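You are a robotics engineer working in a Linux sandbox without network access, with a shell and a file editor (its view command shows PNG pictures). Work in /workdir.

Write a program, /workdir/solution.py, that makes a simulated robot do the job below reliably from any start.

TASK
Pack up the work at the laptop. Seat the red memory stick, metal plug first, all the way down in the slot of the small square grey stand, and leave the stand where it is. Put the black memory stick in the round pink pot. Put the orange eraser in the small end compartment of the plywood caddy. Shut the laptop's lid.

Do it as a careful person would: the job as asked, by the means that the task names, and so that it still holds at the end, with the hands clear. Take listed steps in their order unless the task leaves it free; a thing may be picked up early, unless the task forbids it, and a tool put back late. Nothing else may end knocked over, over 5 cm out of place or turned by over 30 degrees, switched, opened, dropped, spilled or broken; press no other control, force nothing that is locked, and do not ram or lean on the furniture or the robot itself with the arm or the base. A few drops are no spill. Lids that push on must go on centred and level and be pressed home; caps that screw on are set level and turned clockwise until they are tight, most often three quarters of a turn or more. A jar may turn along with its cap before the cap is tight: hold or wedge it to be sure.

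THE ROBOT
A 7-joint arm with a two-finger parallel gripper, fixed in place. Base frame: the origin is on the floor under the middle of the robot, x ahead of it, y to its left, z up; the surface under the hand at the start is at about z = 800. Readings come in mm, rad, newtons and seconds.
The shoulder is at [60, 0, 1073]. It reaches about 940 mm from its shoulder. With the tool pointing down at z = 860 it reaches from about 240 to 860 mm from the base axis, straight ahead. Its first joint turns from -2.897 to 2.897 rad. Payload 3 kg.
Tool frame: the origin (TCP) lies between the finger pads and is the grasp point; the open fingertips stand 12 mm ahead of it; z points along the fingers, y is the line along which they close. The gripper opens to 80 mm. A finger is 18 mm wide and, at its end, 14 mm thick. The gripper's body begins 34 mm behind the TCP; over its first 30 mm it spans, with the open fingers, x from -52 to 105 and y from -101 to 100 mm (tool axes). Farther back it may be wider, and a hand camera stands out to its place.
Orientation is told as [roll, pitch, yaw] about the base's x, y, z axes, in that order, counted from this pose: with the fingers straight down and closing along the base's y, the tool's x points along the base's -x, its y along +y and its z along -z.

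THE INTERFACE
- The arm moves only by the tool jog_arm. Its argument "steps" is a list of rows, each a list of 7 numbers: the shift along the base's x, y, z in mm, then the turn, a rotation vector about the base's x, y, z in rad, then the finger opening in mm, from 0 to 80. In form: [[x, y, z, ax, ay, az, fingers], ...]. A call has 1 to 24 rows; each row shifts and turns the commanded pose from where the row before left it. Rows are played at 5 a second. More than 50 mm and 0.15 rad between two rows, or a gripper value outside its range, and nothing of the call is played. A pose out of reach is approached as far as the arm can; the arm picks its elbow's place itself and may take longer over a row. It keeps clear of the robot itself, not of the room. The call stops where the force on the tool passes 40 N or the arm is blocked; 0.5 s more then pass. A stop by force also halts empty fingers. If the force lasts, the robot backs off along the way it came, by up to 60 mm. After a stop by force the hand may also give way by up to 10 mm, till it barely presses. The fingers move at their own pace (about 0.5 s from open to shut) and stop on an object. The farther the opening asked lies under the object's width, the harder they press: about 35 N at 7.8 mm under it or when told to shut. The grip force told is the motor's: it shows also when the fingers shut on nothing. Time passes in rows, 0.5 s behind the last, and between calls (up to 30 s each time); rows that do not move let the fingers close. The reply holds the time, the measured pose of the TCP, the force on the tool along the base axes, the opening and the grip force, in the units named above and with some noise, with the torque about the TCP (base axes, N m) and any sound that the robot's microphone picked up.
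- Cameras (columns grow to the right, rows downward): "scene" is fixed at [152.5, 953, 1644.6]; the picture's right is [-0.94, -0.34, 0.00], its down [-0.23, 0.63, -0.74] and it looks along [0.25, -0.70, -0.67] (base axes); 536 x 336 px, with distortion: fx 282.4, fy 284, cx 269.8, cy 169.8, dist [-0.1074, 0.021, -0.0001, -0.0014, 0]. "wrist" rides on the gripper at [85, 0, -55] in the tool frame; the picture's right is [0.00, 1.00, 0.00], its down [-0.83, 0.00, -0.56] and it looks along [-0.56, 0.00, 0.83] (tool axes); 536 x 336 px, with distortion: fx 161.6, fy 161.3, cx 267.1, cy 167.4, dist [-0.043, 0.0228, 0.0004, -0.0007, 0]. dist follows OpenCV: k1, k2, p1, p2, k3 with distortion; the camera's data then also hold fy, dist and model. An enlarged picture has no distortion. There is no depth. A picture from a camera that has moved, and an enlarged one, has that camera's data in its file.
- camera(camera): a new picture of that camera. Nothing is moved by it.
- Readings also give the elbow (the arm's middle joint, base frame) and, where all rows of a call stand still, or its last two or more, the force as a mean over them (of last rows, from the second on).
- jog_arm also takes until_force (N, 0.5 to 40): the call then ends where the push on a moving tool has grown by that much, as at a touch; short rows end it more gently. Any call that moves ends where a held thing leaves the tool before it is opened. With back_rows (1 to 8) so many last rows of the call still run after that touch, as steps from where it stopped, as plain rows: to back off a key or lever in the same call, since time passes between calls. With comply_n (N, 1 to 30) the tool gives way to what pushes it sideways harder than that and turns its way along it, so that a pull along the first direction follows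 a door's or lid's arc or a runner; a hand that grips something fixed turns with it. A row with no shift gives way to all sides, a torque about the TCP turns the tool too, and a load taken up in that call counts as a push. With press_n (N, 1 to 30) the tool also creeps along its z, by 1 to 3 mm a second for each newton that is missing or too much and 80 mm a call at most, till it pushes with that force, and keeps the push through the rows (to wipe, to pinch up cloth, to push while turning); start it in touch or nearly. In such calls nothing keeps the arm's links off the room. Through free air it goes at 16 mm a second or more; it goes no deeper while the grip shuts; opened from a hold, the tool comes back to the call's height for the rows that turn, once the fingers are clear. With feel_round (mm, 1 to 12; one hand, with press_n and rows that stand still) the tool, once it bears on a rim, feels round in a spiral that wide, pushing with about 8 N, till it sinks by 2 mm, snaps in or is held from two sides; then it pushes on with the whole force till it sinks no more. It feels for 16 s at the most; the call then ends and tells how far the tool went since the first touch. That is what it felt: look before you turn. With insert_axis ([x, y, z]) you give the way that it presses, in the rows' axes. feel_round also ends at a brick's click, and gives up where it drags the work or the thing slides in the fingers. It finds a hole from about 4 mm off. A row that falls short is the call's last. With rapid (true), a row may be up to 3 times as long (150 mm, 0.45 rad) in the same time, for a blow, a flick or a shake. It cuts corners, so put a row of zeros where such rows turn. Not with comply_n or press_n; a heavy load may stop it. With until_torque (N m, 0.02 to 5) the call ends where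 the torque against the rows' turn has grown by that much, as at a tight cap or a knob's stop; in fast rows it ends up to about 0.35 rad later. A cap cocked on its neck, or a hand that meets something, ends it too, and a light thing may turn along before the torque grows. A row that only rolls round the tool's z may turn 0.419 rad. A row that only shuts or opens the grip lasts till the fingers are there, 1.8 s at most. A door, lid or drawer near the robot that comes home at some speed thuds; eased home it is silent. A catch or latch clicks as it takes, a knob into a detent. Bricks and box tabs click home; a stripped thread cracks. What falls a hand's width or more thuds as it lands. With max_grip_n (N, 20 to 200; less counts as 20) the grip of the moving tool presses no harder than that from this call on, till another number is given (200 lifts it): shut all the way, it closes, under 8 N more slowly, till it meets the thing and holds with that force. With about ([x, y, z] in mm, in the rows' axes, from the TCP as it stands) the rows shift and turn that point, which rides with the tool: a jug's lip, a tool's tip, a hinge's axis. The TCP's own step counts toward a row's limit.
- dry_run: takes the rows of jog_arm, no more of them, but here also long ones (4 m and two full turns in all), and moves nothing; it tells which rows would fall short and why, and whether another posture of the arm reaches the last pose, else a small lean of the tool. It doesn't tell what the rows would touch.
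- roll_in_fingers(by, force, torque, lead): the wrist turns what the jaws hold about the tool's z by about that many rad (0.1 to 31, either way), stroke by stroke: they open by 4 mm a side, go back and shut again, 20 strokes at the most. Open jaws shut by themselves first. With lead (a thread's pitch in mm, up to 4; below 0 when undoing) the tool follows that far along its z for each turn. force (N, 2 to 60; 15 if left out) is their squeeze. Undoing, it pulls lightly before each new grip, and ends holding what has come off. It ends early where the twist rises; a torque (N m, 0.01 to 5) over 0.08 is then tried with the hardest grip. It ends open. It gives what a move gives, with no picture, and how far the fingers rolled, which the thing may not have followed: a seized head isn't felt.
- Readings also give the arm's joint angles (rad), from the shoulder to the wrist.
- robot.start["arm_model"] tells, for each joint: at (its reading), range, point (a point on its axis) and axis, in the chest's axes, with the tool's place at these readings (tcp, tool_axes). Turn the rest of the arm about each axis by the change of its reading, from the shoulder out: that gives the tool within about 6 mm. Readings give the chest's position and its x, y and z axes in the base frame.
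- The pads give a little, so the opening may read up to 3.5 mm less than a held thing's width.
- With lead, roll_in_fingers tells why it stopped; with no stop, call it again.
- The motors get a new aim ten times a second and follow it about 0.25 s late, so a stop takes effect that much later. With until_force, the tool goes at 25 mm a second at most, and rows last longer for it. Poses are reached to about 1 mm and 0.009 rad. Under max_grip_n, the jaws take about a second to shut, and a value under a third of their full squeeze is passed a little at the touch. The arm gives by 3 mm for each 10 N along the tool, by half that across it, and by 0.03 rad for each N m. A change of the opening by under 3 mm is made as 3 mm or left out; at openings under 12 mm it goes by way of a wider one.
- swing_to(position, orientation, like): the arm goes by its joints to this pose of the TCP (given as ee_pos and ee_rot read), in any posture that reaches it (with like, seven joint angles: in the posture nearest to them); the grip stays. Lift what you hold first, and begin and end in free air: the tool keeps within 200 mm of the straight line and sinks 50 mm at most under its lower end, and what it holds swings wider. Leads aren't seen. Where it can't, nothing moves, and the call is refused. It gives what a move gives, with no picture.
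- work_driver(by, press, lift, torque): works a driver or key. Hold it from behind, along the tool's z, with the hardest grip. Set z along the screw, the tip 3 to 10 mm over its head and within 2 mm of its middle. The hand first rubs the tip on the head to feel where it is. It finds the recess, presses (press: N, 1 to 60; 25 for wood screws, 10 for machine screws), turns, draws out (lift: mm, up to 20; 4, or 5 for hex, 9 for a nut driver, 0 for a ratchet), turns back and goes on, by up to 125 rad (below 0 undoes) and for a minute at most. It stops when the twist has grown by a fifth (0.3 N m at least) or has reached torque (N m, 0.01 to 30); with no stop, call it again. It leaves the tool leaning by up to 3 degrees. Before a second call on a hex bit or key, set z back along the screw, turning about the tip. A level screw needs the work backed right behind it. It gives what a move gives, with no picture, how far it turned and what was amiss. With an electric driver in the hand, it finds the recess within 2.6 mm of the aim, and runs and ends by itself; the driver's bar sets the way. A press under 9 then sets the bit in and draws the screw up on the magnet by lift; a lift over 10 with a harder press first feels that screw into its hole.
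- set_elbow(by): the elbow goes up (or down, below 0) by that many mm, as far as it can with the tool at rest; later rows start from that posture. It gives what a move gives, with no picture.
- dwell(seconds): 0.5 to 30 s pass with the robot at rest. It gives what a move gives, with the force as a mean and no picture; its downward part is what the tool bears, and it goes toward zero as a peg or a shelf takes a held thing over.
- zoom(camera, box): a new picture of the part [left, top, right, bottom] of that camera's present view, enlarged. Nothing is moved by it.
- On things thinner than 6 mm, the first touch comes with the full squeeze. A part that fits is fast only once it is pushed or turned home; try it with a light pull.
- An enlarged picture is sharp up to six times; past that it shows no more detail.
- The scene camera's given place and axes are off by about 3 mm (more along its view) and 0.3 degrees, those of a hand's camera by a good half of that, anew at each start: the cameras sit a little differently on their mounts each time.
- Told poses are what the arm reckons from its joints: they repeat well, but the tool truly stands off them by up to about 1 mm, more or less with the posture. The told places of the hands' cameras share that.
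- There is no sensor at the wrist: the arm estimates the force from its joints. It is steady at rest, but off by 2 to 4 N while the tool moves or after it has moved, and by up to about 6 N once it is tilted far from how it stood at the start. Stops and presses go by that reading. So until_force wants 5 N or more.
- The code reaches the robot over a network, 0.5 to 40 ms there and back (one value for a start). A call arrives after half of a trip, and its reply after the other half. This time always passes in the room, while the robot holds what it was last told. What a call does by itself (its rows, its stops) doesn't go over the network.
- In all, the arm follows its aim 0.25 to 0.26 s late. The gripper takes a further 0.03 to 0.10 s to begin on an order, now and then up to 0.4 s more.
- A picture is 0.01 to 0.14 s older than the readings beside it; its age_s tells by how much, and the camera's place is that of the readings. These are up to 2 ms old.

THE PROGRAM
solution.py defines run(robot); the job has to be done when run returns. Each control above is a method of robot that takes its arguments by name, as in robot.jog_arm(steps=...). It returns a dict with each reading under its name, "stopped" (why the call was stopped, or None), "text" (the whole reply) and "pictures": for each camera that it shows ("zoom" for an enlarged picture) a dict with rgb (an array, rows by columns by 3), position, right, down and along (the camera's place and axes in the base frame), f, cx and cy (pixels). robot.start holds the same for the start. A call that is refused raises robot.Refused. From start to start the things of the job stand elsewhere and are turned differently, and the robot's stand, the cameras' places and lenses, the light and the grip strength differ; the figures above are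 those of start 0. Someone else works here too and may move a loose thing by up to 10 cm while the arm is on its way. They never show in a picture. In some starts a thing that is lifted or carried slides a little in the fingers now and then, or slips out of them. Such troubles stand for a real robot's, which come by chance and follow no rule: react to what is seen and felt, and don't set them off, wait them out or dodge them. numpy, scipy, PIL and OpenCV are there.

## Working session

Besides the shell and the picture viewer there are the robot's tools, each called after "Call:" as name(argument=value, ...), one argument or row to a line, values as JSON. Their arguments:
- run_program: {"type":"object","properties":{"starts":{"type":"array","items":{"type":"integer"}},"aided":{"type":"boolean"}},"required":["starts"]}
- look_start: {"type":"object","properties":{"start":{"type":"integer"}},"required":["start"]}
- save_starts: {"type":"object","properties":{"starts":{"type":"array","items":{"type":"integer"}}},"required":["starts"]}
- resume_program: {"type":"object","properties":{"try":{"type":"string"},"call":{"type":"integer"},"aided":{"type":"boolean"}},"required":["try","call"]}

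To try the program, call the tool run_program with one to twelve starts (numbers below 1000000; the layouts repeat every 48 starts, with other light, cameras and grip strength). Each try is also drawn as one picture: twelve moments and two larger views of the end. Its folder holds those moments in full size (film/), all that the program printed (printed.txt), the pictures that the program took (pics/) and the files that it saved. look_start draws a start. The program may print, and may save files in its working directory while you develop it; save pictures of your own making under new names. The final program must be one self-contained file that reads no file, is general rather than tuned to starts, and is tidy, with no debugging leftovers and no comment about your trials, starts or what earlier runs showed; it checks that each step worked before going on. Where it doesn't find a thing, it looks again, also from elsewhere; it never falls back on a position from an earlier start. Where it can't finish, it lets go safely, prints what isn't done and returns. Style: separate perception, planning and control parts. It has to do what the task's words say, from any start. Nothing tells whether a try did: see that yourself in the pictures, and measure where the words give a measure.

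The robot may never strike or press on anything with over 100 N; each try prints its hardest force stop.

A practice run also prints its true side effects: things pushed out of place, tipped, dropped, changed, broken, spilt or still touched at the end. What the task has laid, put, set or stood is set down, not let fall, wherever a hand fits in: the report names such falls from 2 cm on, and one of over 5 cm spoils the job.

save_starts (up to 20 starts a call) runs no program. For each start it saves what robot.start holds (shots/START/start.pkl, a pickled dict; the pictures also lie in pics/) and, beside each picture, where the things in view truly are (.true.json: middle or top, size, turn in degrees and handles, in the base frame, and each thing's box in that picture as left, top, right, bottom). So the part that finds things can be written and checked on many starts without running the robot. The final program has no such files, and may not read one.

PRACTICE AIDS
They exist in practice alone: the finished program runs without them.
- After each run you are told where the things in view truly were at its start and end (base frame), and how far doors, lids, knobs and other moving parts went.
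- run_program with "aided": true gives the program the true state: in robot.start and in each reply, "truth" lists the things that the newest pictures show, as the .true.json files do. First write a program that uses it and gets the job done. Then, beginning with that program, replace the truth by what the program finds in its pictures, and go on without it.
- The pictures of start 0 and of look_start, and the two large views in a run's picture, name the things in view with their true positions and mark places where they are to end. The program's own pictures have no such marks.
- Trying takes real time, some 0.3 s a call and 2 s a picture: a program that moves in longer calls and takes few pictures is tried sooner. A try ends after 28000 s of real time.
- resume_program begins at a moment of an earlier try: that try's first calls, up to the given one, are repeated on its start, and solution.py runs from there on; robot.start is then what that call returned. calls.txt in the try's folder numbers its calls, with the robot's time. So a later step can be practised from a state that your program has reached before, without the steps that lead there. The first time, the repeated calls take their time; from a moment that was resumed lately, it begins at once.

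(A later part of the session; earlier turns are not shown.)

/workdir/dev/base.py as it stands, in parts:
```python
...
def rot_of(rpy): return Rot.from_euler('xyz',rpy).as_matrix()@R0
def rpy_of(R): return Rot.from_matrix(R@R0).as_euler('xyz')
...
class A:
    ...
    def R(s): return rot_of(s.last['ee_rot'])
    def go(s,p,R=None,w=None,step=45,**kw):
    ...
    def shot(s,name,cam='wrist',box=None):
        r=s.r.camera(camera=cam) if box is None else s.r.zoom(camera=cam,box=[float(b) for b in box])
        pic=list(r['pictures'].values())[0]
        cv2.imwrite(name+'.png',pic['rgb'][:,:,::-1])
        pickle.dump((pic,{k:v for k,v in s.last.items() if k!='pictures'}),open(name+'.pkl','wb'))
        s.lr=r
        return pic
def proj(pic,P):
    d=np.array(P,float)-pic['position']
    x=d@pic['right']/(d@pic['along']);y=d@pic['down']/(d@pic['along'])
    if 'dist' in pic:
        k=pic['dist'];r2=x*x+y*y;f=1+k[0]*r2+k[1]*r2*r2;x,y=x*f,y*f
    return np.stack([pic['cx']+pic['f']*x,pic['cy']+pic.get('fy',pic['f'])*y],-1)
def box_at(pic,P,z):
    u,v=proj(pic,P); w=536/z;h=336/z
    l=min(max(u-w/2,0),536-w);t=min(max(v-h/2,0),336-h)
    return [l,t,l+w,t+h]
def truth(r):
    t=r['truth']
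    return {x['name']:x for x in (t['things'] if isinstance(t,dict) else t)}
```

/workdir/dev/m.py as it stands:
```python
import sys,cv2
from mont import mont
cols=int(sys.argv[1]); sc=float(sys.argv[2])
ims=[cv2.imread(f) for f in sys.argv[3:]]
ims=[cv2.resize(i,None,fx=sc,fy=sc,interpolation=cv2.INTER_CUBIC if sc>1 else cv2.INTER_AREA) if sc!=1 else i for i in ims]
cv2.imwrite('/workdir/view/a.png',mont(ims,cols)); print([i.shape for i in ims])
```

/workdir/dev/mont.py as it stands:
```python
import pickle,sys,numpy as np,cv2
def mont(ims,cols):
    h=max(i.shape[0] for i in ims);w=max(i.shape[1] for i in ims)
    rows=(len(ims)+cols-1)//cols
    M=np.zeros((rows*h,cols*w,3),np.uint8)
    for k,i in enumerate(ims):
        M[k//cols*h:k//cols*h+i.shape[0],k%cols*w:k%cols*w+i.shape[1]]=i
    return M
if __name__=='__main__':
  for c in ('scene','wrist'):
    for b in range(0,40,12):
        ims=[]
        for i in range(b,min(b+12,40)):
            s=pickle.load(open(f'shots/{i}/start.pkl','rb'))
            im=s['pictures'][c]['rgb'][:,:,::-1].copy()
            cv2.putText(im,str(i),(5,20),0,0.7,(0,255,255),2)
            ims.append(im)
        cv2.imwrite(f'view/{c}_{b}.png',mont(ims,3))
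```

Call:
run_program(
  starts=[4],
)

```text
start 4: the program ran to its end; ended at 20 s after 11 calls; force stops 0; side effects: none; picture: runs/005_start4/film.png
truly, at the start (base frame, mm): red memory stick middle [308.0, 181.0, 804.0], turned -45.0 degrees; memory stick stand middle [480.0, 134.0, 808.0], turned -167.0 degrees; memory stick middle [209.0, 252.0, 804.0], turned -45.0 degrees; printed pot middle [153.0, 445.0, 822.0], turned -38.0 degrees; eraser middle [721.0, 361.0, 806.0], turned -27.0 degrees; plywood caddy middle [688.0, 547.0, 833.0], turned -45.0 degrees; laptop lid middle [755.0, 67.0, 919.0], turned to 100.0 degrees (shut 0.0, open 125.0)
truly, at the end (base frame, mm): red memory stick middle [308.0, 181.0, 804.0], turned -45.0 degrees; memory stick stand middle [480.0, 134.0, 808.0], turned -167.0 degrees; memory stick middle [209.0, 252.0, 804.0], turned -45.0 degrees; eraser middle [721.0, 361.0, 806.0], turned -27.0 degrees; plywood caddy middle [688.0, 547.0, 833.0], turned -45.0 degrees; laptop lid middle [755.0, 67.0, 919.0], turned to 100.0 degrees (shut 0.0, open 125.0); clean print sheet middle [455.0, 391.0, 801.0], turned -45.0 degrees; sponge middle [304.0, 488.0, 816.0]; pliers handle middle [661.0, 494.0, 876.0], turned to 0.0 degrees (shut 0.0, open 28.0); small pliers middle [677.0, 478.0, 860.0], turned -45.0 degrees; coiled usb lead middle [737.0, 498.0, 866.0], turned 46.0 degrees; glue stick middle [431.0, 644.0, 848.0], turned -45.0 degrees; laptop middle [665.0, -23.0, 805.0], turned -45.0 degrees
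truly, parts that move: laptop lid turns from 0 (shut) to 125 (open) degrees: 100 at the start, 100 to 100 on the way, 100 at the end; pliers handle turns from 0 (shut) to 28 (open) degrees: 0 at the start, 0 to 0 on the way, 0 at the end
y clock: 1.9
ee_pos: [429.5, 260.4, 1050.1]
ee_rot: [-0.817, 0.002, 0.715]
ft_force: [-1.2, 2.0, 1.4]
wrist_torque: [0.16, -0.13, -0.02]
width: 80.0
grip_force: 0.1
joint angles: [0.339, -0.194, 0.539, 2.403, -0.777, 1.185, 0.553]
elbow: [54.0, 42.9, 1397.1]
chest position: [0.1, 0.1, 1073.2]
chest axes: [[1.0, 0.0001, 0.0], [-0.0001, 1.0, 0.0], [0.0, 0.0, 1.0]]
ym clock: 6.8
ee_pos: [429.9, 260.0, 1050.1]
ee_rot: [0.815, -0.002, -2.421]
ft_force: [0.0, 0.5, 0.8]
wrist_torque: [0.04, -0.01, -0.08]
width: 80.0
grip_force: 0.1
joint angles: [0.644, -0.173, 0.243, 2.4, -0.824, 1.218, -2.559]
elbow: [68.1, 31.2, 1398.0]
chest position: [0.1, 0.0, 1073.2]
chest axes: [[1.0, 0.0, 0.0], [0.0, 1.0, 0.0], [0.0, 0.0, 1.0]]
x clock: 13.7
ee_pos: [430.0, 260.4, 1050.2]
ee_rot: [0.003, -0.817, -0.857]
ft_force: [-0.3, 2.3, 0.9]
wrist_torque: [0.06, -0.05, -0.2]
width: 80.0
grip_force: 0.0
joint angles: [-0.133, -0.318, 0.977, 2.423, -0.635, 1.08, 2.021]
elbow: [14.0, 75.0, 1388.0]
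chest position: [0.2, 0.1, 1073.2]
chest axes: [[1.0, 0.0, -0.0001], [0.0, 1.0, -0.0001], [0.0001, 0.0001, 1.0]]
xm clock: 19.5
ee_pos: [429.8, 260.0, 1049.8]
ee_rot: [0.002, 0.817, 2.291]
ft_force: [-0.9, 1.8, 2.4]
wrist_torque: [0.15, -0.02, -0.02]
width: 16.4
grip_force: 0.0
joint angles: [0.853, -0.166, 0.044, 2.396, -0.85, 1.244, -0.967]
elbow: [76.0, 24.0, 1398.0]
chest position: [0.1, 0.0, 1073.2]
chest axes: [[1.0, 0.0, 0.0], [0.0, 1.0, 0.0], [0.0, 0.0, 1.0]]
{'stopped': None, 'text': 'would fall short: row 1 (row 1: the arm is stretched; short by 314.0 mm and 0.0 rad; no clear posture reaches the last pose from here)', 'would fall short': 'row 1 (row 1: the arm is stretched; short by 314.0 mm and 0.0 rad; no clear posture reaches the last pose from here)', 'pictures': {}}
{'stopped': None, 'text': 'every row is in reach', 'every row is in reach': '', 'pictures': {}}
```

```bash
cd /workdir && cat > dev/grid.py <<'E'
import sys; sys.path.insert(0,'/workdir/dev')
from base import *
from mont import mont
ims=[]
for n,ax in (('y',0),('xm',1)):
    pic,r=pickle.load(open(f'runs/005_start4/hand_{n}.pkl','rb'))
    p=np.array(r['ee_pos']);R=rot_of(r['ee_rot'])
    g=np.arange(-150,150,0.4);zz=np.arange(-260,40,0.4)
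    X,Z=np.meshgrid(g,zz)
    P=p+X[...,None]*R[:,ax]+Z[...,None]*R[:,2]
    uv=proj(pic,P).astype(np.float32)
    im=cv2.remap(pic['rgb'][:,:,::-1].copy(),uv[...,0],uv[...,1],cv2.INTER_CUBIC)
    for v in range(-140,150,20):
        x=int((v+150)/.4);cv2.line(im,(x,0),(x,749),(0,160,255) if v else (0,0,255),1);cv2.putText(im,str(v),(x-10,745),0,.35,(0,0,0),1)
    for v in range(-240,40,20):
        x=int((v+260)/.4);cv2.line(im,(0,x),(749,x),(0,160,255) if v else (0,0,255),1);cv2.putText(im,str(v),(0,x),0,.35,(0,0,0),1)
    ims.append(im)
cv2.imwrite('view/a.png',mont(ims,2))
E
python3 dev/grid.py
```

```text
(no output)
```

View /workdir/view/a.png

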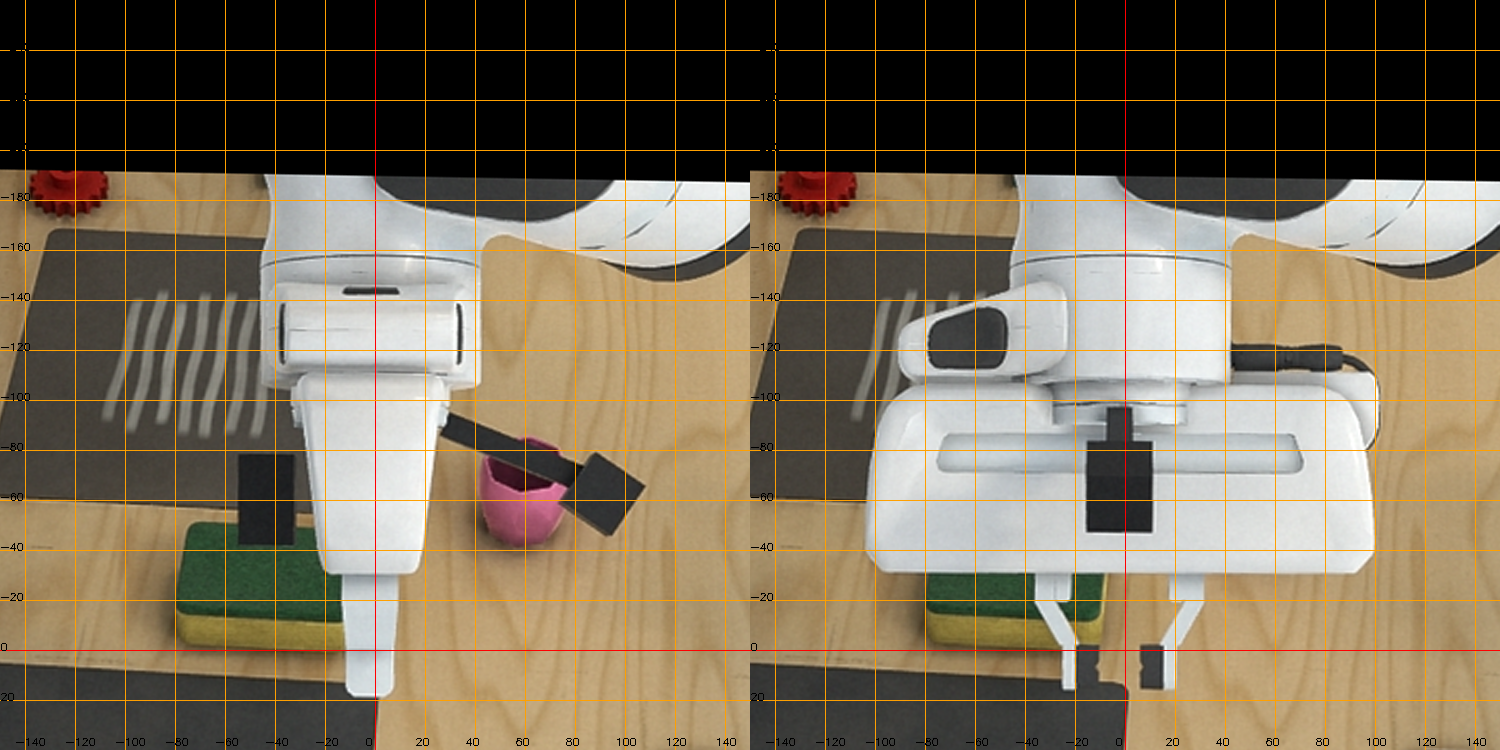

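```bash
cd /workdir && cat > dev/kin.py <<'E'
import numpy as np
SHOULDER=np.array([60.,0,1073.])
UPPER,FORE,KINK,WRIST_OFF,TOOL_LEN=316.,384.,82.5,88.,207.
LO=np.array([-2.862,-1.728,-2.862,0.105,-2.862,-0.576,-3.648]);HI=np.array([2.862,1.728,2.862,3.037,2.862,3.124,2.077])
def dot(a,b): return (a*b).sum(-1)
def fk(q):
    q=np.asarray(q,float);c=np.cos(q)[...,None];s=np.sin(q)[...,None]
    C=lambda i:c[...,i,:];S=lambda i:s[...,i,:]
    a2=np.concatenate([-S(0),C(0),0*S(0)],-1)
    g=np.concatenate([C(0)*S(1),S(0)*S(1),C(1)],-1)
    a4=C(2)*a2+S(2)*np.cross(g,a2)
    h=np.cross(a4,g);f=C(3)*g+S(3)*h;n=np.cross(a4,f)
    E=SHOULDER+UPPER*g+KINK*h;W=E+FORE*f-KINK*n
    a6=C(4)*a4+S(4)*np.cross(f,a4)
    z=C(5)*f+S(5)*np.cross(a6,f);e=np.cross(z,a6)
    x=-C(6)*e-S(6)*np.cross(z,e);y=np.cross(z,x)
    p=W+WRIST_OFF*e+TOOL_LEN*z
    return p,np.stack([x,y,z],-1),dict(a2=a2,g=g,a4=a4,f=f,a6=a6,e=e,z=z,E=E,W=W)
E
cat > dev/t1.py <<'E'
from base import *; from kin import *
import glob
for f in sorted(glob.glob('../runs/00[45]*/*.pkl'))[::3]:
    pic,r=pickle.load(open(f,'rb'))
    p,R,F=fk(r['joint angles'])
    print(np.round(p-r['ee_pos'],1),np.round(Rot.from_matrix(R@rot_of(r['ee_rot']).T).as_rotvec(),3),np.round(F['E']-r['elbow'],1))
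E
cd dev && python3 t1.py; python3 - <<'E'
import sys; sys.path.insert(0,'/workdir/dev')
from base import *
from mont import mont
def ortho(pic,c,yaw,z,hx,hy,res):
    X,Y=np.meshgrid(np.arange(-hx,hx,res),np.arange(-hy,hy,res))
    a=np.radians(yaw);P=np.stack([c[0]+X*np.cos(a)+Y*np.sin(a),c[1]+X*np.sin(a)-Y*np.cos(a),z+0*X],-1)
    uv=proj(pic,P).astype(np.float32)
    im=cv2.remap(pic['rgb'][:,:,::-1].copy(),uv[...,0],uv[...,1],cv2.INTER_CUBIC)
    for v in range(-int(hx//5*5),int(hx),5):
        x=int((v+hx)/res);cv2.line(im,(x,0),(x,14 if v%10==0 else 7),(0,0,255),1)
        if v%10==0:cv2.putText(im,str(v),(x-8,26),0,.35,(0,0,0),1)
    for v in range(-int(hy//5*5),int(hy),5):
        x=int((v+hy)/res);cv2.line(im,(0,x),(14 if v%10==0 else 7,x),(0,0,255),1)
    return im
L=lambda n:pickle.load(open(f'/workdir/runs/004_start4/{n}_zoom.pkl','rb'))[0]
ims=[ortho(L('S'),(480,134),-167,816,35,25,.1),ortho(L('R'),(308,181),45,806.25,35,25,.1),ortho(L('P'),(153,445),0,845,42,30,.12),ortho(L('E'),(721,361),-27,812,42,30,.12)]
cv2.imwrite('/workdir/view/a.png',mont(ims,2))
E
```

```text
[-0.1  0.5  0. ] [0.002 0.001 0.002] [ 0.4  0.6 -0.4]
[ 0.4 -0.5  0.4] [-0.001 -0.001  0.001] [-0.4 -0.4  0.8]
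[ 0.6 -0.3 -0.4] [ 0.001  0.001 -0.   ] [ 0.3 -0.2 -0.4]
[0.6 0.3 0.7] [ 0.001 -0.001 -0.   ] [-0.4 -0.5 -0.6]
[-0.3  0.4 -0.3] [-0.     0.001  0.001] [-0.2 -0.3 -0.1]
[-0.3  0.   0.1] [0.001 0.001 0.001] [0.4 0.3 0.3]
```

View /workdir/view/a.png

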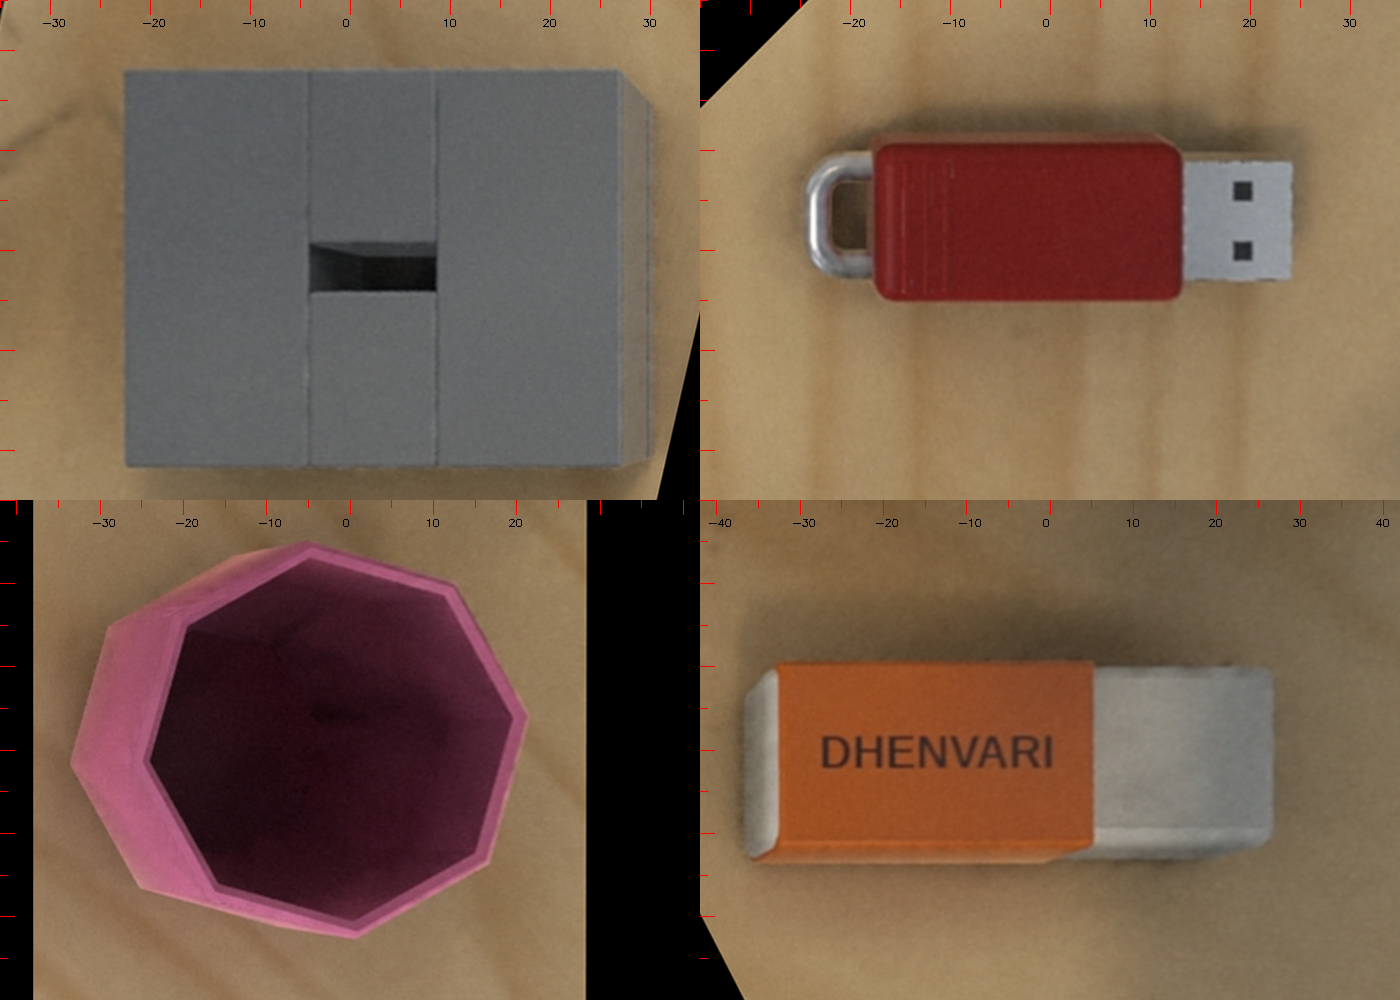

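```bash
cd /workdir && mkdir -p src && cat > src/10_head.py <<'E'
"""Pack up the work at the laptop.

The red memory stick is seated in its stand, the black one goes into the pot, the eraser
into the end compartment of the caddy, and the laptop's lid is shut.

Parts: geometry, the robot's model, perception, planning, control, and the job itself.
Lengths are in mm and angles in rad, in the robot's base frame unless a name says otherwise.
"""
from dataclasses import dataclass, field, replace

import cv2
import numpy as np
from scipy import ndimage
from scipy.optimize import least_squares
from scipy.spatial.transform import Rotation

# ======================================================================================
# Geometry
# ======================================================================================

TABLE = 800.0
UP = np.array([0.0, 0.0, 1.0])
TOOL_DOWN = np.diag([-1.0, 1.0, -1.0])
rad = np.radians


def dot(a, b):
    return (a * b).sum(-1)


def norm(v):
    return np.linalg.norm(v, axis=-1)


def unit(v):
    return v / norm(v)[..., None]


def wrap(angle, period=2 * np.pi):
    return (angle + period / 2) % period - period / 2


def turn(axis, angle):
    """Rotation matrix (or matrices) about an axis."""
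    return Rotation.from_rotvec(np.asarray(angle, float)[..., None] * np.asarray(axis, float)).as_matrix()


def turn_x(angle):
    return turn([1, 0, 0], angle)


def turn_y(angle):
    return turn([0, 1, 0], angle)


def turn_z(angle):
    return turn([0, 0, 1], angle)


def rotvec(matrix):
    return Rotation.from_matrix(matrix).as_rotvec()


def heading(v):
    return np.arctan2(v[..., 1], v[..., 0])


def level(angle):
    """The level unit vector with this heading."""
    return np.stack([np.cos(angle), np.sin(angle), np.zeros_like(angle)], -1)


def grid(*axes):
    """Every combination of the given values, one flat array for each axis."""
    return [g.ravel() for g in np.meshgrid(*axes, indexing="ij")]


@dataclass
class Pose:
    """A place and its axes (columns of R); both may carry leading batch dimensions."""
    p: np.ndarray
    R: np.ndarray

    @staticmethod
    def flat(x, y, z, yaw):
        return Pose(np.array([x, y, z], float), turn_z(yaw))

    @property
    def yaw(self):
        return heading(self.R[..., 0])

    def __matmul__(self, other):
        return Pose(self.p + (self.R @ other.p[..., None])[..., 0], self.R @ other.R)

    def __getitem__(self, index):
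        return Pose(self.p[index], self.R[index])

    def inverse(self):
        back = np.swapaxes(self.R, -1, -2)
        return Pose(-(back @ self.p[..., None])[..., 0], back)

    def place(self, points):
        """Points of this frame in the parent frame."""
        points = np.asarray(points, float)
        if self.p.ndim == 1:
            return points @ self.R.T + self.p
        return points @ np.swapaxes(self.R, -1, -2) + self.p[..., None, :]

    def local(self, points):
        return (np.asarray(points, float) - self.p) @ self.R

    def shifted(self, by):
        return Pose(self.p + by, self.R)

    def towards(self, other, shares):
        """Poses on the straight way to another."""
        shares = np.asarray(shares, float)
        turns = turn(rotvec(other.R @ self.R.T), shares)
        return Pose(self.p + shares[:, None] * (other.p - self.p), turns @ self.R)

    def gap(self, other):
        """Distance and angle to another pose."""
        return norm(other.p - self.p), norm(rotvec(other.R @ self.R.T))


@dataclass
class Box:
    pose: Pose
    half: np.ndarray

    @staticmethod
    def spanning(frame, low, high):
        low, high = np.array(low, float), np.array(high, float)
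        return Box(Pose(frame.place((low + high) / 2), frame.R), (high - low) / 2)

    def distance(self, points):
        excess = np.abs(self.pose.local(points)) - self.half
        return norm(np.maximum(excess, 0)) + np.minimum(excess.max(-1), 0)

    def corners(self):
        return self.pose.place(np.stack(grid(*[[-1, 1]] * 3), -1) * self.half)
E
cat > src/20_robot.py <<'E'


# ======================================================================================
# The robot's model: kinematics and outline
# ======================================================================================

SHOULDER = np.array([60.0, 0.0, 1073.0])
UPPER_ARM, FOREARM, ELBOW_KINK, WRIST_OFFSET, TOOL_LENGTH = 316.0, 384.0, 82.5, 88.0, 207.0
JOINT_LOW = np.array([-2.862, -1.728, -2.862, 0.105, -2.862, -0.576, -3.648])
JOINT_HIGH = np.array([2.862, 1.728, 2.862, 3.037, 2.862, 3.124, 2.077])
FINGER_TIP, FINGER_HALF_WIDTH, WIDE_OPEN = 12.0, 9.0, 80.0
CAMERA_IN_TOOL = Pose(np.array([85.0, 0.0, -55.0]),
                      np.array([[0.0, -0.827, -0.562], [1.0, 0.0, 0.0], [0.0, -0.562, 0.827]]))


def arm_frames(joints):
    """The tool's pose and the arm's axes and joint centres, for joint angles (..., 7)."""
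    joints = np.moveaxis(np.asarray(joints, float), -1, 0)[..., None]
    c, s = np.cos(joints), np.sin(joints)
    shoulder_axis = np.concatenate([-s[0], c[0], 0 * s[0]], -1)
    upper = np.concatenate([c[0] * s[1], s[0] * s[1], c[1]], -1)
    elbow_axis = c[2] * shoulder_axis + s[2] * np.cross(upper, shoulder_axis)
    kink = np.cross(elbow_axis, upper)
    fore = c[3] * upper + s[3] * kink
    elbow = SHOULDER + UPPER_ARM * upper + ELBOW_KINK * kink
    wrist = elbow + FOREARM * fore - ELBOW_KINK * np.cross(elbow_axis, fore)
    wrist_axis = c[4] * elbow_axis + s[4] * np.cross(fore, elbow_axis)
    z = c[5] * fore + s[5] * np.cross(wrist_axis, fore)
    offset = np.cross(z, wrist_axis)
    x = -c[6] * offset - s[6] * np.cross(z, offset)
    tool = Pose(wrist + WRIST_OFFSET * offset + TOOL_LENGTH * z, np.stack([x, np.cross(z, x), z], -1))
    return tool, dict(elbow=elbow, elbow_axis=elbow_axis, fore=fore, wrist=wrist,
                      wrist_axis=wrist_axis, offset=offset, z=z)


def postures(tool, last_joint):
    """Joint angles (N, M, 7) for N tool poses, four for each value of the last joint; NaN if none."""
    def angle_about(axis, start, end):
        return np.arctan2(dot(np.cross(start, end), axis), dot(start, end))

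    x, y, z = (tool.R[:, None, :, k] for k in range(3))
    q7 = np.broadcast_to(last_joint, (len(tool.p), np.shape(last_joint)[-1]))
    offset = -np.cos(q7)[..., None] * x + np.sin(q7)[..., None] * y
    span = tool.p[:, None] - TOOL_LENGTH * z - WRIST_OFFSET * offset - SHOULDER
    a = 2 * (UPPER_ARM * FOREARM - ELBOW_KINK ** 2)
    b = 2 * ELBOW_KINK * (UPPER_ARM + FOREARM)
    rest = dot(span, span) - UPPER_ARM ** 2 - FOREARM ** 2 - 2 * ELBOW_KINK ** 2
    found = []
    with np.errstate(invalid="ignore", divide="ignore"):
        q4 = np.arctan2(b, a) + np.arccos(rest / np.hypot(a, b))
        c4, s4 = np.cos(q4)[..., None], np.sin(q4)[..., None]
        along = UPPER_ARM * c4 + ELBOW_KINK * s4 + FOREARM
        across = -UPPER_ARM * s4 + ELBOW_KINK * (c4 - 1)
        spread = np.arccos(along[..., 0] / np.hypot(dot(offset, span), dot(z, span)))
        for side in (1, -1):
            q6 = wrap(np.arctan2(dot(offset, span), dot(z, span)) + side * spread - 1.3) + 1.3
            fore = np.cos(q6)[..., None] * z + np.sin(q6)[..., None] * offset
            normal = (span - along * fore) / across
            elbow_axis = np.cross(fore, normal)
            upper = c4 * fore - s4 * normal
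            q5 = angle_about(fore, elbow_axis, np.cross(offset, z))
            for lean in (1, -1):
                q1 = heading(lean * upper)
                q2 = lean * np.arccos(np.clip(upper[..., 2], -1, 1))
                q3 = angle_about(upper, level(q1 + np.pi / 2), elbow_axis)
                found.append(np.stack([q1, q2, q3, q4, q5, q6, q7], -1))
    found = np.concatenate(found, 1)
    found[~((found > JOINT_LOW) & (found < JOINT_HIGH)).all(-1)] = np.nan
    return found


def _row(start, end, count, radius):
    return np.c_[np.linspace(start, end, count), np.full(count, radius)]


HAND_SPHERES = np.vstack([
    _row((0, -82, -53), (0, 82, -53), 11, 20), _row((0, -75, -80), (0, 75, -80), 7, 27),
    _row((14, -94, -39), (14, 94, -39), 24, 5.5), _row((-14, -94, -39), (-14, 94, -39), 24, 5.5),
    _row((0, 50, -112), (0, 92, -104), 3, 13),                                    # cable
    _row((0, 0, -122), (0, 0, -250), 5, 46), _row((-14, -66, -128), (14, -66, -128), 2, 25),
    _row((32, 0, -94), (78, 0, -76), 6, 7),                                       # camera's stalk
    _row((91, -5, -65), (91, 5, -65), 2, 17),                                     # camera
    _row((-44, -14, -53), (-44, 14, -53), 4, 11), _row((-42, -10, -72), (-42, 10, -72), 2, 14)])


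def finger_spheres(opening):
    """Spheres (x, y, z, radius) along both fingers, in the tool's frame."""
    one = np.array([(x, opening / 2 + y, z, r) for x in (-4, 4) for y, z, r in
                    ((5, 7, 5), (9, 7, 5), (7, -2, 7), (14, -12, 6), (18, -25, 8))])
    return np.vstack([one, one * [1, -1, 1, 1]])


def arm_spheres(joints):
    """Centres (..., K, 3) and radii (K) that cover the arm from its elbow to its wrist."""
    _, f = arm_frames(joints)
    wrist, fore, side = f["wrist"], f["fore"], f["wrist_axis"]
    parts = [(wrist - 8 * side, 52), (wrist + 44 * f["offset"], 50), (wrist + 60 * side, 48),
             (wrist + 88 * f["offset"] - 38 * f["z"], 48),
             (wrist - 55 * fore + 80 * side, 40), (wrist - 105 * fore + 90 * side, 38),
             (wrist - 155 * fore + 68 * side, 45), (wrist - 205 * fore + 20 * side, 58),
             (wrist - 260 * fore, 58), (wrist - 320 * fore, 60),
             (f["elbow"] + 50 * f["elbow_axis"], 62), (f["elbow"] - 50 * f["elbow_axis"], 62)]
    return np.stack([c for c, _ in parts], -2), np.array([r for _, r in parts], float)


def self_clearance(centres, radii):
    """Least distance of spheres from the robot's own column and the plate it stands on."""
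    column = np.clip(centres[..., 2], 740, SHOULDER[2])
    to_column = np.hypot(norm(centres[..., :2] - SHOULDER[:2]), centres[..., 2] - column) - 75
    to_shoulder = norm(centres - SHOULDER) - 110
    return (np.minimum(to_column, to_shoulder) - radii).min(-1)
E
cat > dev/lib.py <<'E'
import glob,sys,pickle,json
def load(upto='99'):
    src=''.join(open(f).read() for f in sorted(glob.glob('/workdir/src/*.py')) if f.split('/')[-1][:2]<=upto)
    open('/tmp/sol.py','w').write(src)
    sys.path.insert(0,'/tmp')
    import sol
    return sol
E
cat > dev/t2.py <<'E'
from lib import *; S=load(); import numpy as np,cv2
from base import proj,rot_of
from mont import mont
ims=[]
for i in (0,11,7,4):
    s=pickle.load(open(f'../shots/{i}/start.pkl','rb'));pic=s['pictures']['scene']
    q=np.array(s['joint angles']);tool,_=S.arm_frames(q)
    Q=S.postures(tool[None],q[6:7])[0];print(np.nanmin(np.abs(Q-q).max(-1)))
    c,r=S.arm_spheres(q);H=np.vstack([S.HAND_SPHERES,S.finger_spheres(80)])
    c=np.vstack([c,tool.place(H[:,:3])]);r=np.r_[r,H[:,3]]
    im=cv2.resize(pic['rgb'][:,:,::-1],None,fx=1.4,fy=1.4)
    for ci,ri in zip(c,r):
        uv=proj(pic,ci)*1.4;d=(ci-pic['position'])@pic['along']
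        cv2.circle(im,tuple(uv.astype(int)),int(1.4*ri*pic['f']/d),(0,0,255),1)
    ims.append(im)
pic,r=pickle.load(open(f'../runs/005_start4/hand_x.pkl','rb'))
im=pic['rgb'][:,:,::-1].copy();tool=S.Pose(np.array(r['ee_pos']),rot_of(r['ee_rot']))
for y in range(-40,41,10):
    uv=proj(pic,tool.place([-52,y,-45]));cv2.circle(im,tuple(uv.astype(int)),1,(0,0,255),-1)
ims[2]=cv2.resize(im,None,fx=1.4,fy=1.4)
cv2.imwrite('../view/a.png',mont(ims,2))
E
cd dev && python3 t2.py
```

```text
1.1102230246251565e-15
4.440892098500626e-16
4.440892098500626e-16
8.881784197001252e-16
```

View /workdir/view/a.png

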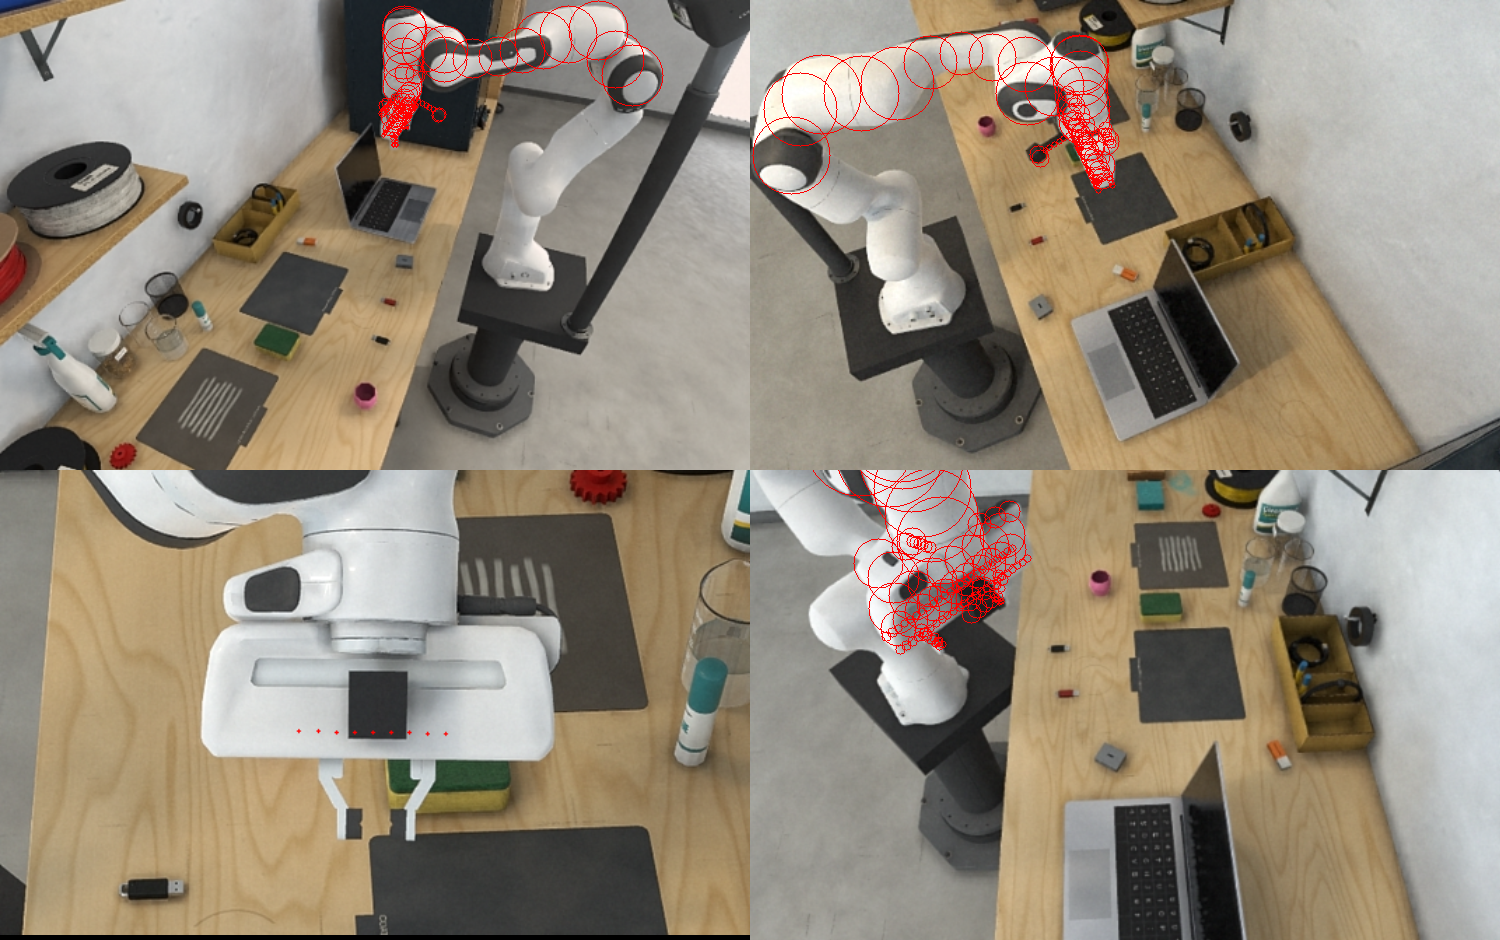

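```bash
cd /workdir && cat > dev/ex3.py <<'E'
def best(tool,qnow=None):
    Q=postures(tool[None],np.arange(-3.6,2.07,0.02))[0];Q=Q[~np.isnan(Q[:,0])]
    c,r=arm_spheres(Q);_,f=arm_frames(Q)
    m=np.minimum(Q-JOINT_LOW,JOINT_HIGH-Q).min(-1)
    cost=-f['elbow'][:,2]/100+10*np.maximum(0,.3-m)+0.1*np.maximum(0,860-(c[...,2]-r).min(-1))+.3*np.abs(Q[:,2])+.1*np.abs(Q[:,4])
    return Q[cost.argmin()]
def swing(a,tool):
    q=best(tool)
    a.last=a.r.swing_to(position=tool.p.tolist(),orientation=rpy_of(tool.R).tolist(),like=q.tolist())
    print('swing',np.round(q,2),a.last['joint angles'],a.last['clock'],a.last['stopped'])
def show(a,n):
    l=a.last;T=truth(l).get('red memory stick',{})
    print(n,l['clock'],l['ee_pos'],l['ee_rot'],l['ft_force'],l['width'],l['grip_force'],l['joint angles'],l['stopped'],{k:T.get(k) for k in('centre','yaw','tilt')},[k for k in l if k not in('stopped', 'text', 'clock', 'ee_pos', 'ee_rot', 'ft_force', 'wrist_torque', 'width', 'grip_force', 'joint angles', 'elbow', "joints allow a turn about the tool's z of", 'chest position', 'chest axes', 'truth', 'pictures')])
def run(robot):
    a=A(robot);sc=robot.start['pictures']['scene']
    T=truth(robot.start);c=T['red memory stick']['centre']
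    stick=Pose.flat(c[0]-2.25,c[1],804,rad(T['red memory stick']['yaw']+90))
    al=rad(29);Rg=turn_y(-al)@TOOL_DOWN
    g=Pose(np.array([-11,0,-2.5])-Rg@np.array([9,0,12.]),Rg)
    tool=stick@g
    swing(a,tool.shifted([0,0,150]));a.go(tool.p+[0,0,30],tool.R,36);show(a,'pre')
    a.go(tool.p,tool.R,step=8);show(a,'down');a.shot('g0','wrist',[168,110,368,300])
    a.go(tool.p,tool.R,0);a.go(tool.p,tool.R,0);show(a,'grip');a.shot('g1','wrist',[168,110,368,300])
    a.go(tool.p+[0,0,120],tool.R);show(a,'lift');a.shot('g2','wrist',[218,170,318,280])
    up=Pose(np.array([420,300,827.]),turn_z(rad(-80))@turn_y(np.pi/2));t2=up@g
    swing(a,t2.shifted([0,0,120]));a.go(t2.p+[0,0,6],t2.R);show(a,'over')
    a.go(a.p+[0,0,-10],None,step=1,until_force=5);show(a,'touch');print(t2.p)
    a.shot('s0','scene',box_at(sc,up.p,6))
    a.go(a.p,None,45);a.go(a.p,None,45);show(a,'open')
    a.go(a.p-40*a.R[:,2]);a.go(a.p+[0,0,100]);a.shot('s1','scene',box_at(sc,up.p,6));a.shot('w1');show(a,'away')
    T=truth(a.lr)['red memory stick'];print(T)
    R3=turn_z(rad(10-180))@np.diag([-1,1,-1.])@turn_z(0)
    R3=turn_z(rad(-80))@TOOL_DOWN
    t3=Pose(np.array([420,300,838.]),R3)
    swing(a,t3.shifted([0,0,120]));a.go(t3.p+[0,0,30],R3,40);a.shot('u0','wrist',[178,100,358,250])
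    a.go(t3.p,R3,step=8);a.shot('u1','wrist',[208,150,328,270]);a.go(t3.p,R3,0);a.go(t3.p,R3,0);show(a,'regrip');a.shot('u2','wrist',[208,150,328,270])
    a.go(t3.p+[0,0,60],R3);a.shot('u3','wrist',[223,165,313,250]);show(a,'lift')
E
cat src/10_head.py src/20_robot.py dev/base.py dev/ex3.py > solution.py
```

```text
(no output)
```

Call:
run_program(
  starts=[27],
  aided=true,
)

```text
start 27: the program ran to its end; ended at 28 s after 29 calls; force stops 0; side effects: usb spare is still touched; picture: runs/006_start27/film.png
truly, at the start (base frame, mm): red memory stick middle [346.0, 410.0, 804.0], turned -90.0 degrees; memory stick stand middle [279.0, 225.0, 808.0], turned -122.0 degrees; memory stick middle [326.0, 530.0, 804.0], turned -90.0 degrees; printed pot middle [268.0, 660.0, 822.0], turned 93.0 degrees; eraser middle [673.0, 287.0, 806.0], turned -178.0 degrees; plywood caddy middle [811.0, 257.0, 833.0], turned -83.0 degrees; laptop lid middle [581.0, 14.0, 919.0], turned to 100.0 degrees (shut 0.0, open 125.0)
truly, at the end (base frame, mm): red memory stick middle [421.0, 299.0, 885.0], turned -170.0 degrees; memory stick stand middle [279.0, 225.0, 808.0], turned -122.0 degrees; memory stick middle [326.0, 530.0, 804.0], turned -90.0 degrees; printed pot middle [268.0, 660.0, 822.0], turned 93.0 degrees; eraser middle [673.0, 287.0, 806.0], turned -178.0 degrees; plywood caddy middle [811.0, 257.0, 833.0], turned -83.0 degrees; laptop lid middle [581.0, 14.0, 919.0], turned to 100.0 degrees (shut 0.0, open 125.0); clean print sheet middle [598.0, 455.0, 801.0], turned -90.0 degrees; laptop middle [454.0, 14.0, 805.0], turned -90.0 degrees; pliers handle middle [757.0, 231.0, 876.0], turned to 0.0 degrees (shut 0.0,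 open 28.0); small pliers middle [760.0, 209.0, 860.0], turned -83.0 degrees; sponge middle [560.0, 630.0, 816.0]; short coiled lead middle [800.0, 344.0, 811.0], turned -83.0 degrees; short coiled lead middle [804.0, 339.0, 826.0], turned -13.0 degrees; coiled usb lead middle [820.0, 188.0, 866.0], turned -5.0 degrees
truly, parts that move: laptop lid turns from 0 (shut) to 125 (open) degrees: 100 at the start, 100 to 100 on the way, 100 at the end; pliers handle turns from 0 (shut) to 28 (open) degrees: 0 at the start, 0 to 0 on the way, 0 at the end
.506, 0.004] [1.2, 1.2, 1.0] 36.1 0.0 [1.669, 0.408, -0.663, 2.447, -1.021, 0.232, 2.059] None {'centre': [346.0, 410.0, 804.0], 'yaw': -90.0, 'tilt': 90} []
grip 6.9 [335.3, 410.2, 816.3] [0.0, -0.508, -0.002] [-0.7, 2.0, 0.9] 15.0 44.7 [1.707, 0.422, -0.707, 2.45, -1.011, 0.208, 2.059] None {'centre': [347.0, 410.0, 804.0], 'yaw': -91.0, 'tilt': 90} []
lift 8.1 [334.1, 409.2, 936.8] [0.002, -0.504, 0.002] [0.2, 0.3, 0.2] 15.0 45.4 [1.805, 0.0, -0.771, 2.508, -0.92, 0.546, 1.812] None {'centre': [346.0, 409.0, 924.0], 'yaw': -90.0, 'tilt': 90} []
swing [ 1.21 -0.02 -0.83  2.57  1.42  1.03  0.68] [1.403, -0.03, -1.021, 2.571, 1.417, 1.021, 0.679] 12.0 None
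over 13.1 [421.5, 287.7, 842.2] [-0.009, 1.066, -1.409] [1.5, -0.2, -1.2] 15.0 45.5 [1.26, 0.48, -0.876, 2.499, 1.751, 1.351, 0.421] None {'centre': [419.0, 300.0, 830.0], 'yaw': -170.0, 'tilt': 1} []
STOP stopped in row 7: the force on the tool changed by as much as was asked; the commanded pose now lies on the row's line, as far along as the tool got
touch 15.1 [421.6, 287.7, 836.8] [-0.009, 1.065, -1.409] [1.2, -1.6, 0.4] 15.0 44.8 [1.25, 0.496, -0.864, 2.494, 1.759, 1.356, 0.414] stopped in row 7: the force on the tool changed by as much as was asked; the commanded pose now lies on the row's line, as far along as the tool got {'centre': [419.0, 300.0, 825.0], 'yaw': -170.0, 'tilt': 1} ['stopped in row 7']
[422.14606974 287.82903371 835.94613808]
open 16.7 [421.6, 287.8, 836.8] [-0.009, 1.065, -1.409] [1.0, -1.4, 0.4] 45.1 0.0 [1.25, 0.496, -0.864, 2.494, 1.759, 1.356, 0.414] None {'centre': [419.0, 300.0, 825.0], 'yaw': -170.0, 'tilt': 0} ['mean force']
away 18.6 [427.5, 252.9, 956.5] [-0.01, 1.063, -1.408] [0.1, -0.1, -1.1] 45.1 0.0 [1.382, -0.072, -1.094, 2.59, 1.319, 1.04, 0.684] None {'centre': [419.0, 300.0, 825.0], 'yaw': -170.0, 'tilt': 0} []
{'name': 'red memory stick', 'centre': [419.0, 300.0, 825.0], 'size': [16.0, 8.0, 50.0], 'yaw': -170.0, 'tilt': 0, 'foot_top_z': [800.0, 850.0]}
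swing [-0.68 -0.33  1.38  2.45  0.45  0.81  1.76] [-0.674, -0.318, 1.375, 2.454, 0.442, 0.798, 1.772] 23.3 None
regrip 27.5 [418.8, 300.2, 838.6] [0.002, 0.007, -1.398] [0.6, 0.7, 0.6] 15.2 44.6 [-1.321, -0.469, 2.112, 2.456, 0.803, 0.576, 1.529] None {'centre': [419.0, 301.0, 826.0], 'yaw': -170.0, 'tilt': 0} []
lift 28.4 [420.6, 299.1, 897.8] [0.005, -0.005, -1.398] [-0.4, 0.2, -0.8] 15.2 45.1 [-1.056, -0.349, 1.796, 2.477, 0.56, 0.661, 1.693] None {'centre': [421.0, 299.0, 885.0], 'yaw': -170.0, 'tilt': 0} []
```

```bash
cd /workdir/runs/006_start27 && head -4 printed.txt; python3 ../../dev/m.py 3 0.9 g1.png g2.png s0.png u0.png u2.png u3.png
```

```text
swing [ 0.94 -0.07  0.11  2.5  -0.83  0.6   1.72] [0.778, -0.07, 0.269, 2.508, -0.817, 0.59, 1.716] 1.9 None
pre 3.6 [335.1, 410.0, 846.0] [0.005, -0.501, -0.003] [1.3, -0.4, 1.6] 36.1 0.2 [1.365, 0.26, -0.37, 2.457, -1.124, 0.365, 2.073] None {'centre': [346.0, 410.0, 804.0], 'yaw': -90.0, 'tilt': 90} []
down 4.9 [334.1, 410.2, 816.5] [-0.009, -0.506, 0.004] [1.2, 1.2, 1.0] 36.1 0.0 [1.669, 0.408, -0.663, 2.447, -1.021, 0.232, 2.059] None {'centre': [346.0, 410.0, 804.0], 'yaw': -90.0, 'tilt': 90} []
grip 6.9 [335.3, 410.2, 816.3] [0.0, -0.508, -0.002] [-0.7, 2.0, 0.9] 15.0 44.7 [1.707, 0.422, -0.707, 2.45, -1.011, 0.208, 2.059] None {'centre': [347.0, 410.0, 804.0], 'yaw': -91.0, 'tilt': 90} []
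[(299, 482, 3), (299, 482, 3), (299, 482, 3), (299, 482, 3), (299, 482, 3), (299, 482, 3)]
```

View /workdir/view/a.png

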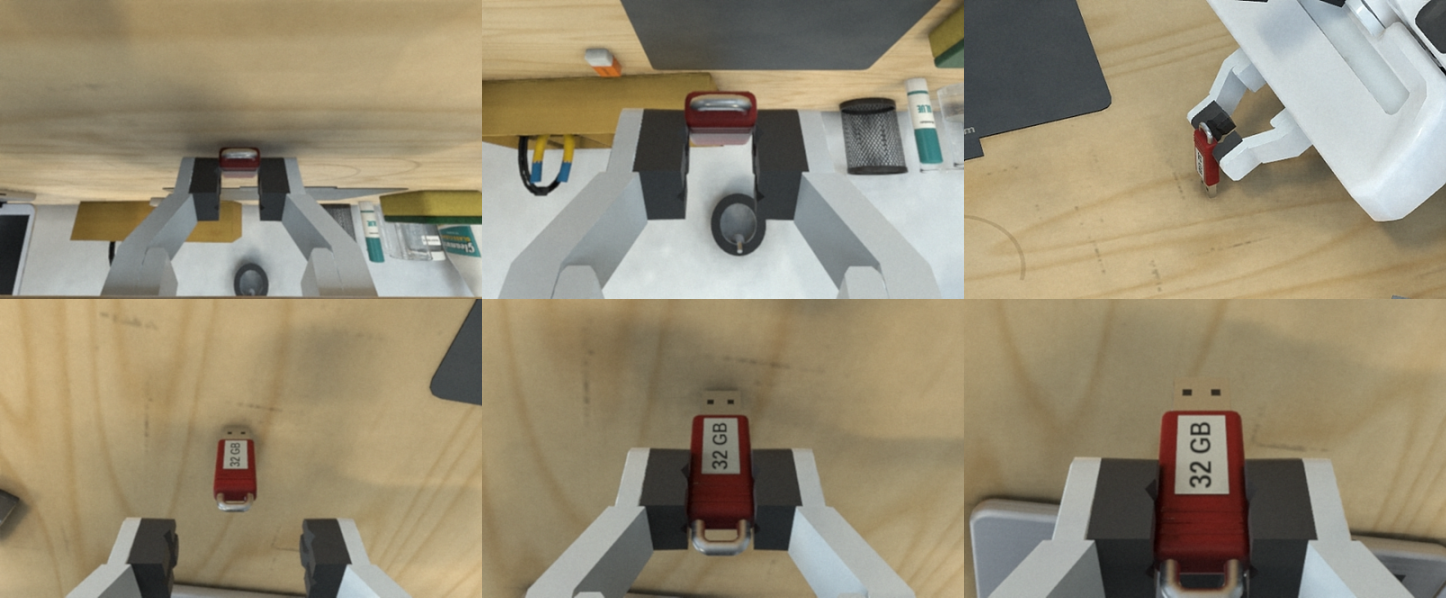

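```bash
cd /workdir && python3 - <<'E'
s=open('dev/ex3.py').read()
open('dev/exh.py','w').write(s[:s.index('def run')])
E
cat > dev/ex4.py <<'E'
def run(robot):
    a=A(robot);a.w=0;sc=robot.start['pictures']['scene']
    st=np.array([279,225,816.]);yaw=rad(-122)
    R=turn_z(yaw+np.pi/2)@TOOL_DOWN
    a.go(a.p+[0,0,80])
    t=Pose(st+[0,0,38.6+12],R)
    swing(a,t.shifted([0,0,100]))
    def J(rows,n='',**kw):
        a.last=robot.jog_arm(steps=[[float(x) for x in list(r)+[0]*(7-len(r))] for r in rows],**kw)
        for r in rows: cmd[:]+=r[:3]
        l=a.last;print(n,l['clock'],np.round(cmd-t.p,2),'err',np.round(a.p-cmd,1),np.round(rotvec(a.R@R.T),3),l['ft_force'],l['joint angles'][:3],(l['stopped'] or '')[:150])
    cmd=t.p+[0,0,100.]
    J([[0,0,-25]]*4);J([[0,0,0]]);J([[0,0,0]]*5)
    for d in ([.3,0,0],)*4+([-.3,0,0],)*4+([0,.3,0],)*3+([0,0,-1],)*3+([0,0,1],)*2: J([d])
    for k in range(5): J([t.p-a.p],'corr')
    a.shot('i0','wrist',[208,130,328,250])
    J([[0,0,-1]]*20,'touch',until_force=5);cmd[:]=a.p
    a.shot('i1','wrist',[208,130,328,250]);print(truth(a.lr)['memory stick stand'],truth(a.lr)['red memory stick'])
    J([[0,0,0]]*3,'feel',press_n=15,feel_round=3);print(a.last['text'])
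    a.shot('i2','wrist',[208,130,328,250]);print(truth(a.lr)['memory stick stand'],truth(a.lr)['red memory stick'])
E
cat src/10_head.py src/20_robot.py dev/base.py dev/exh.py dev/ex4.py > solution.py
```

```text
(no output)
```

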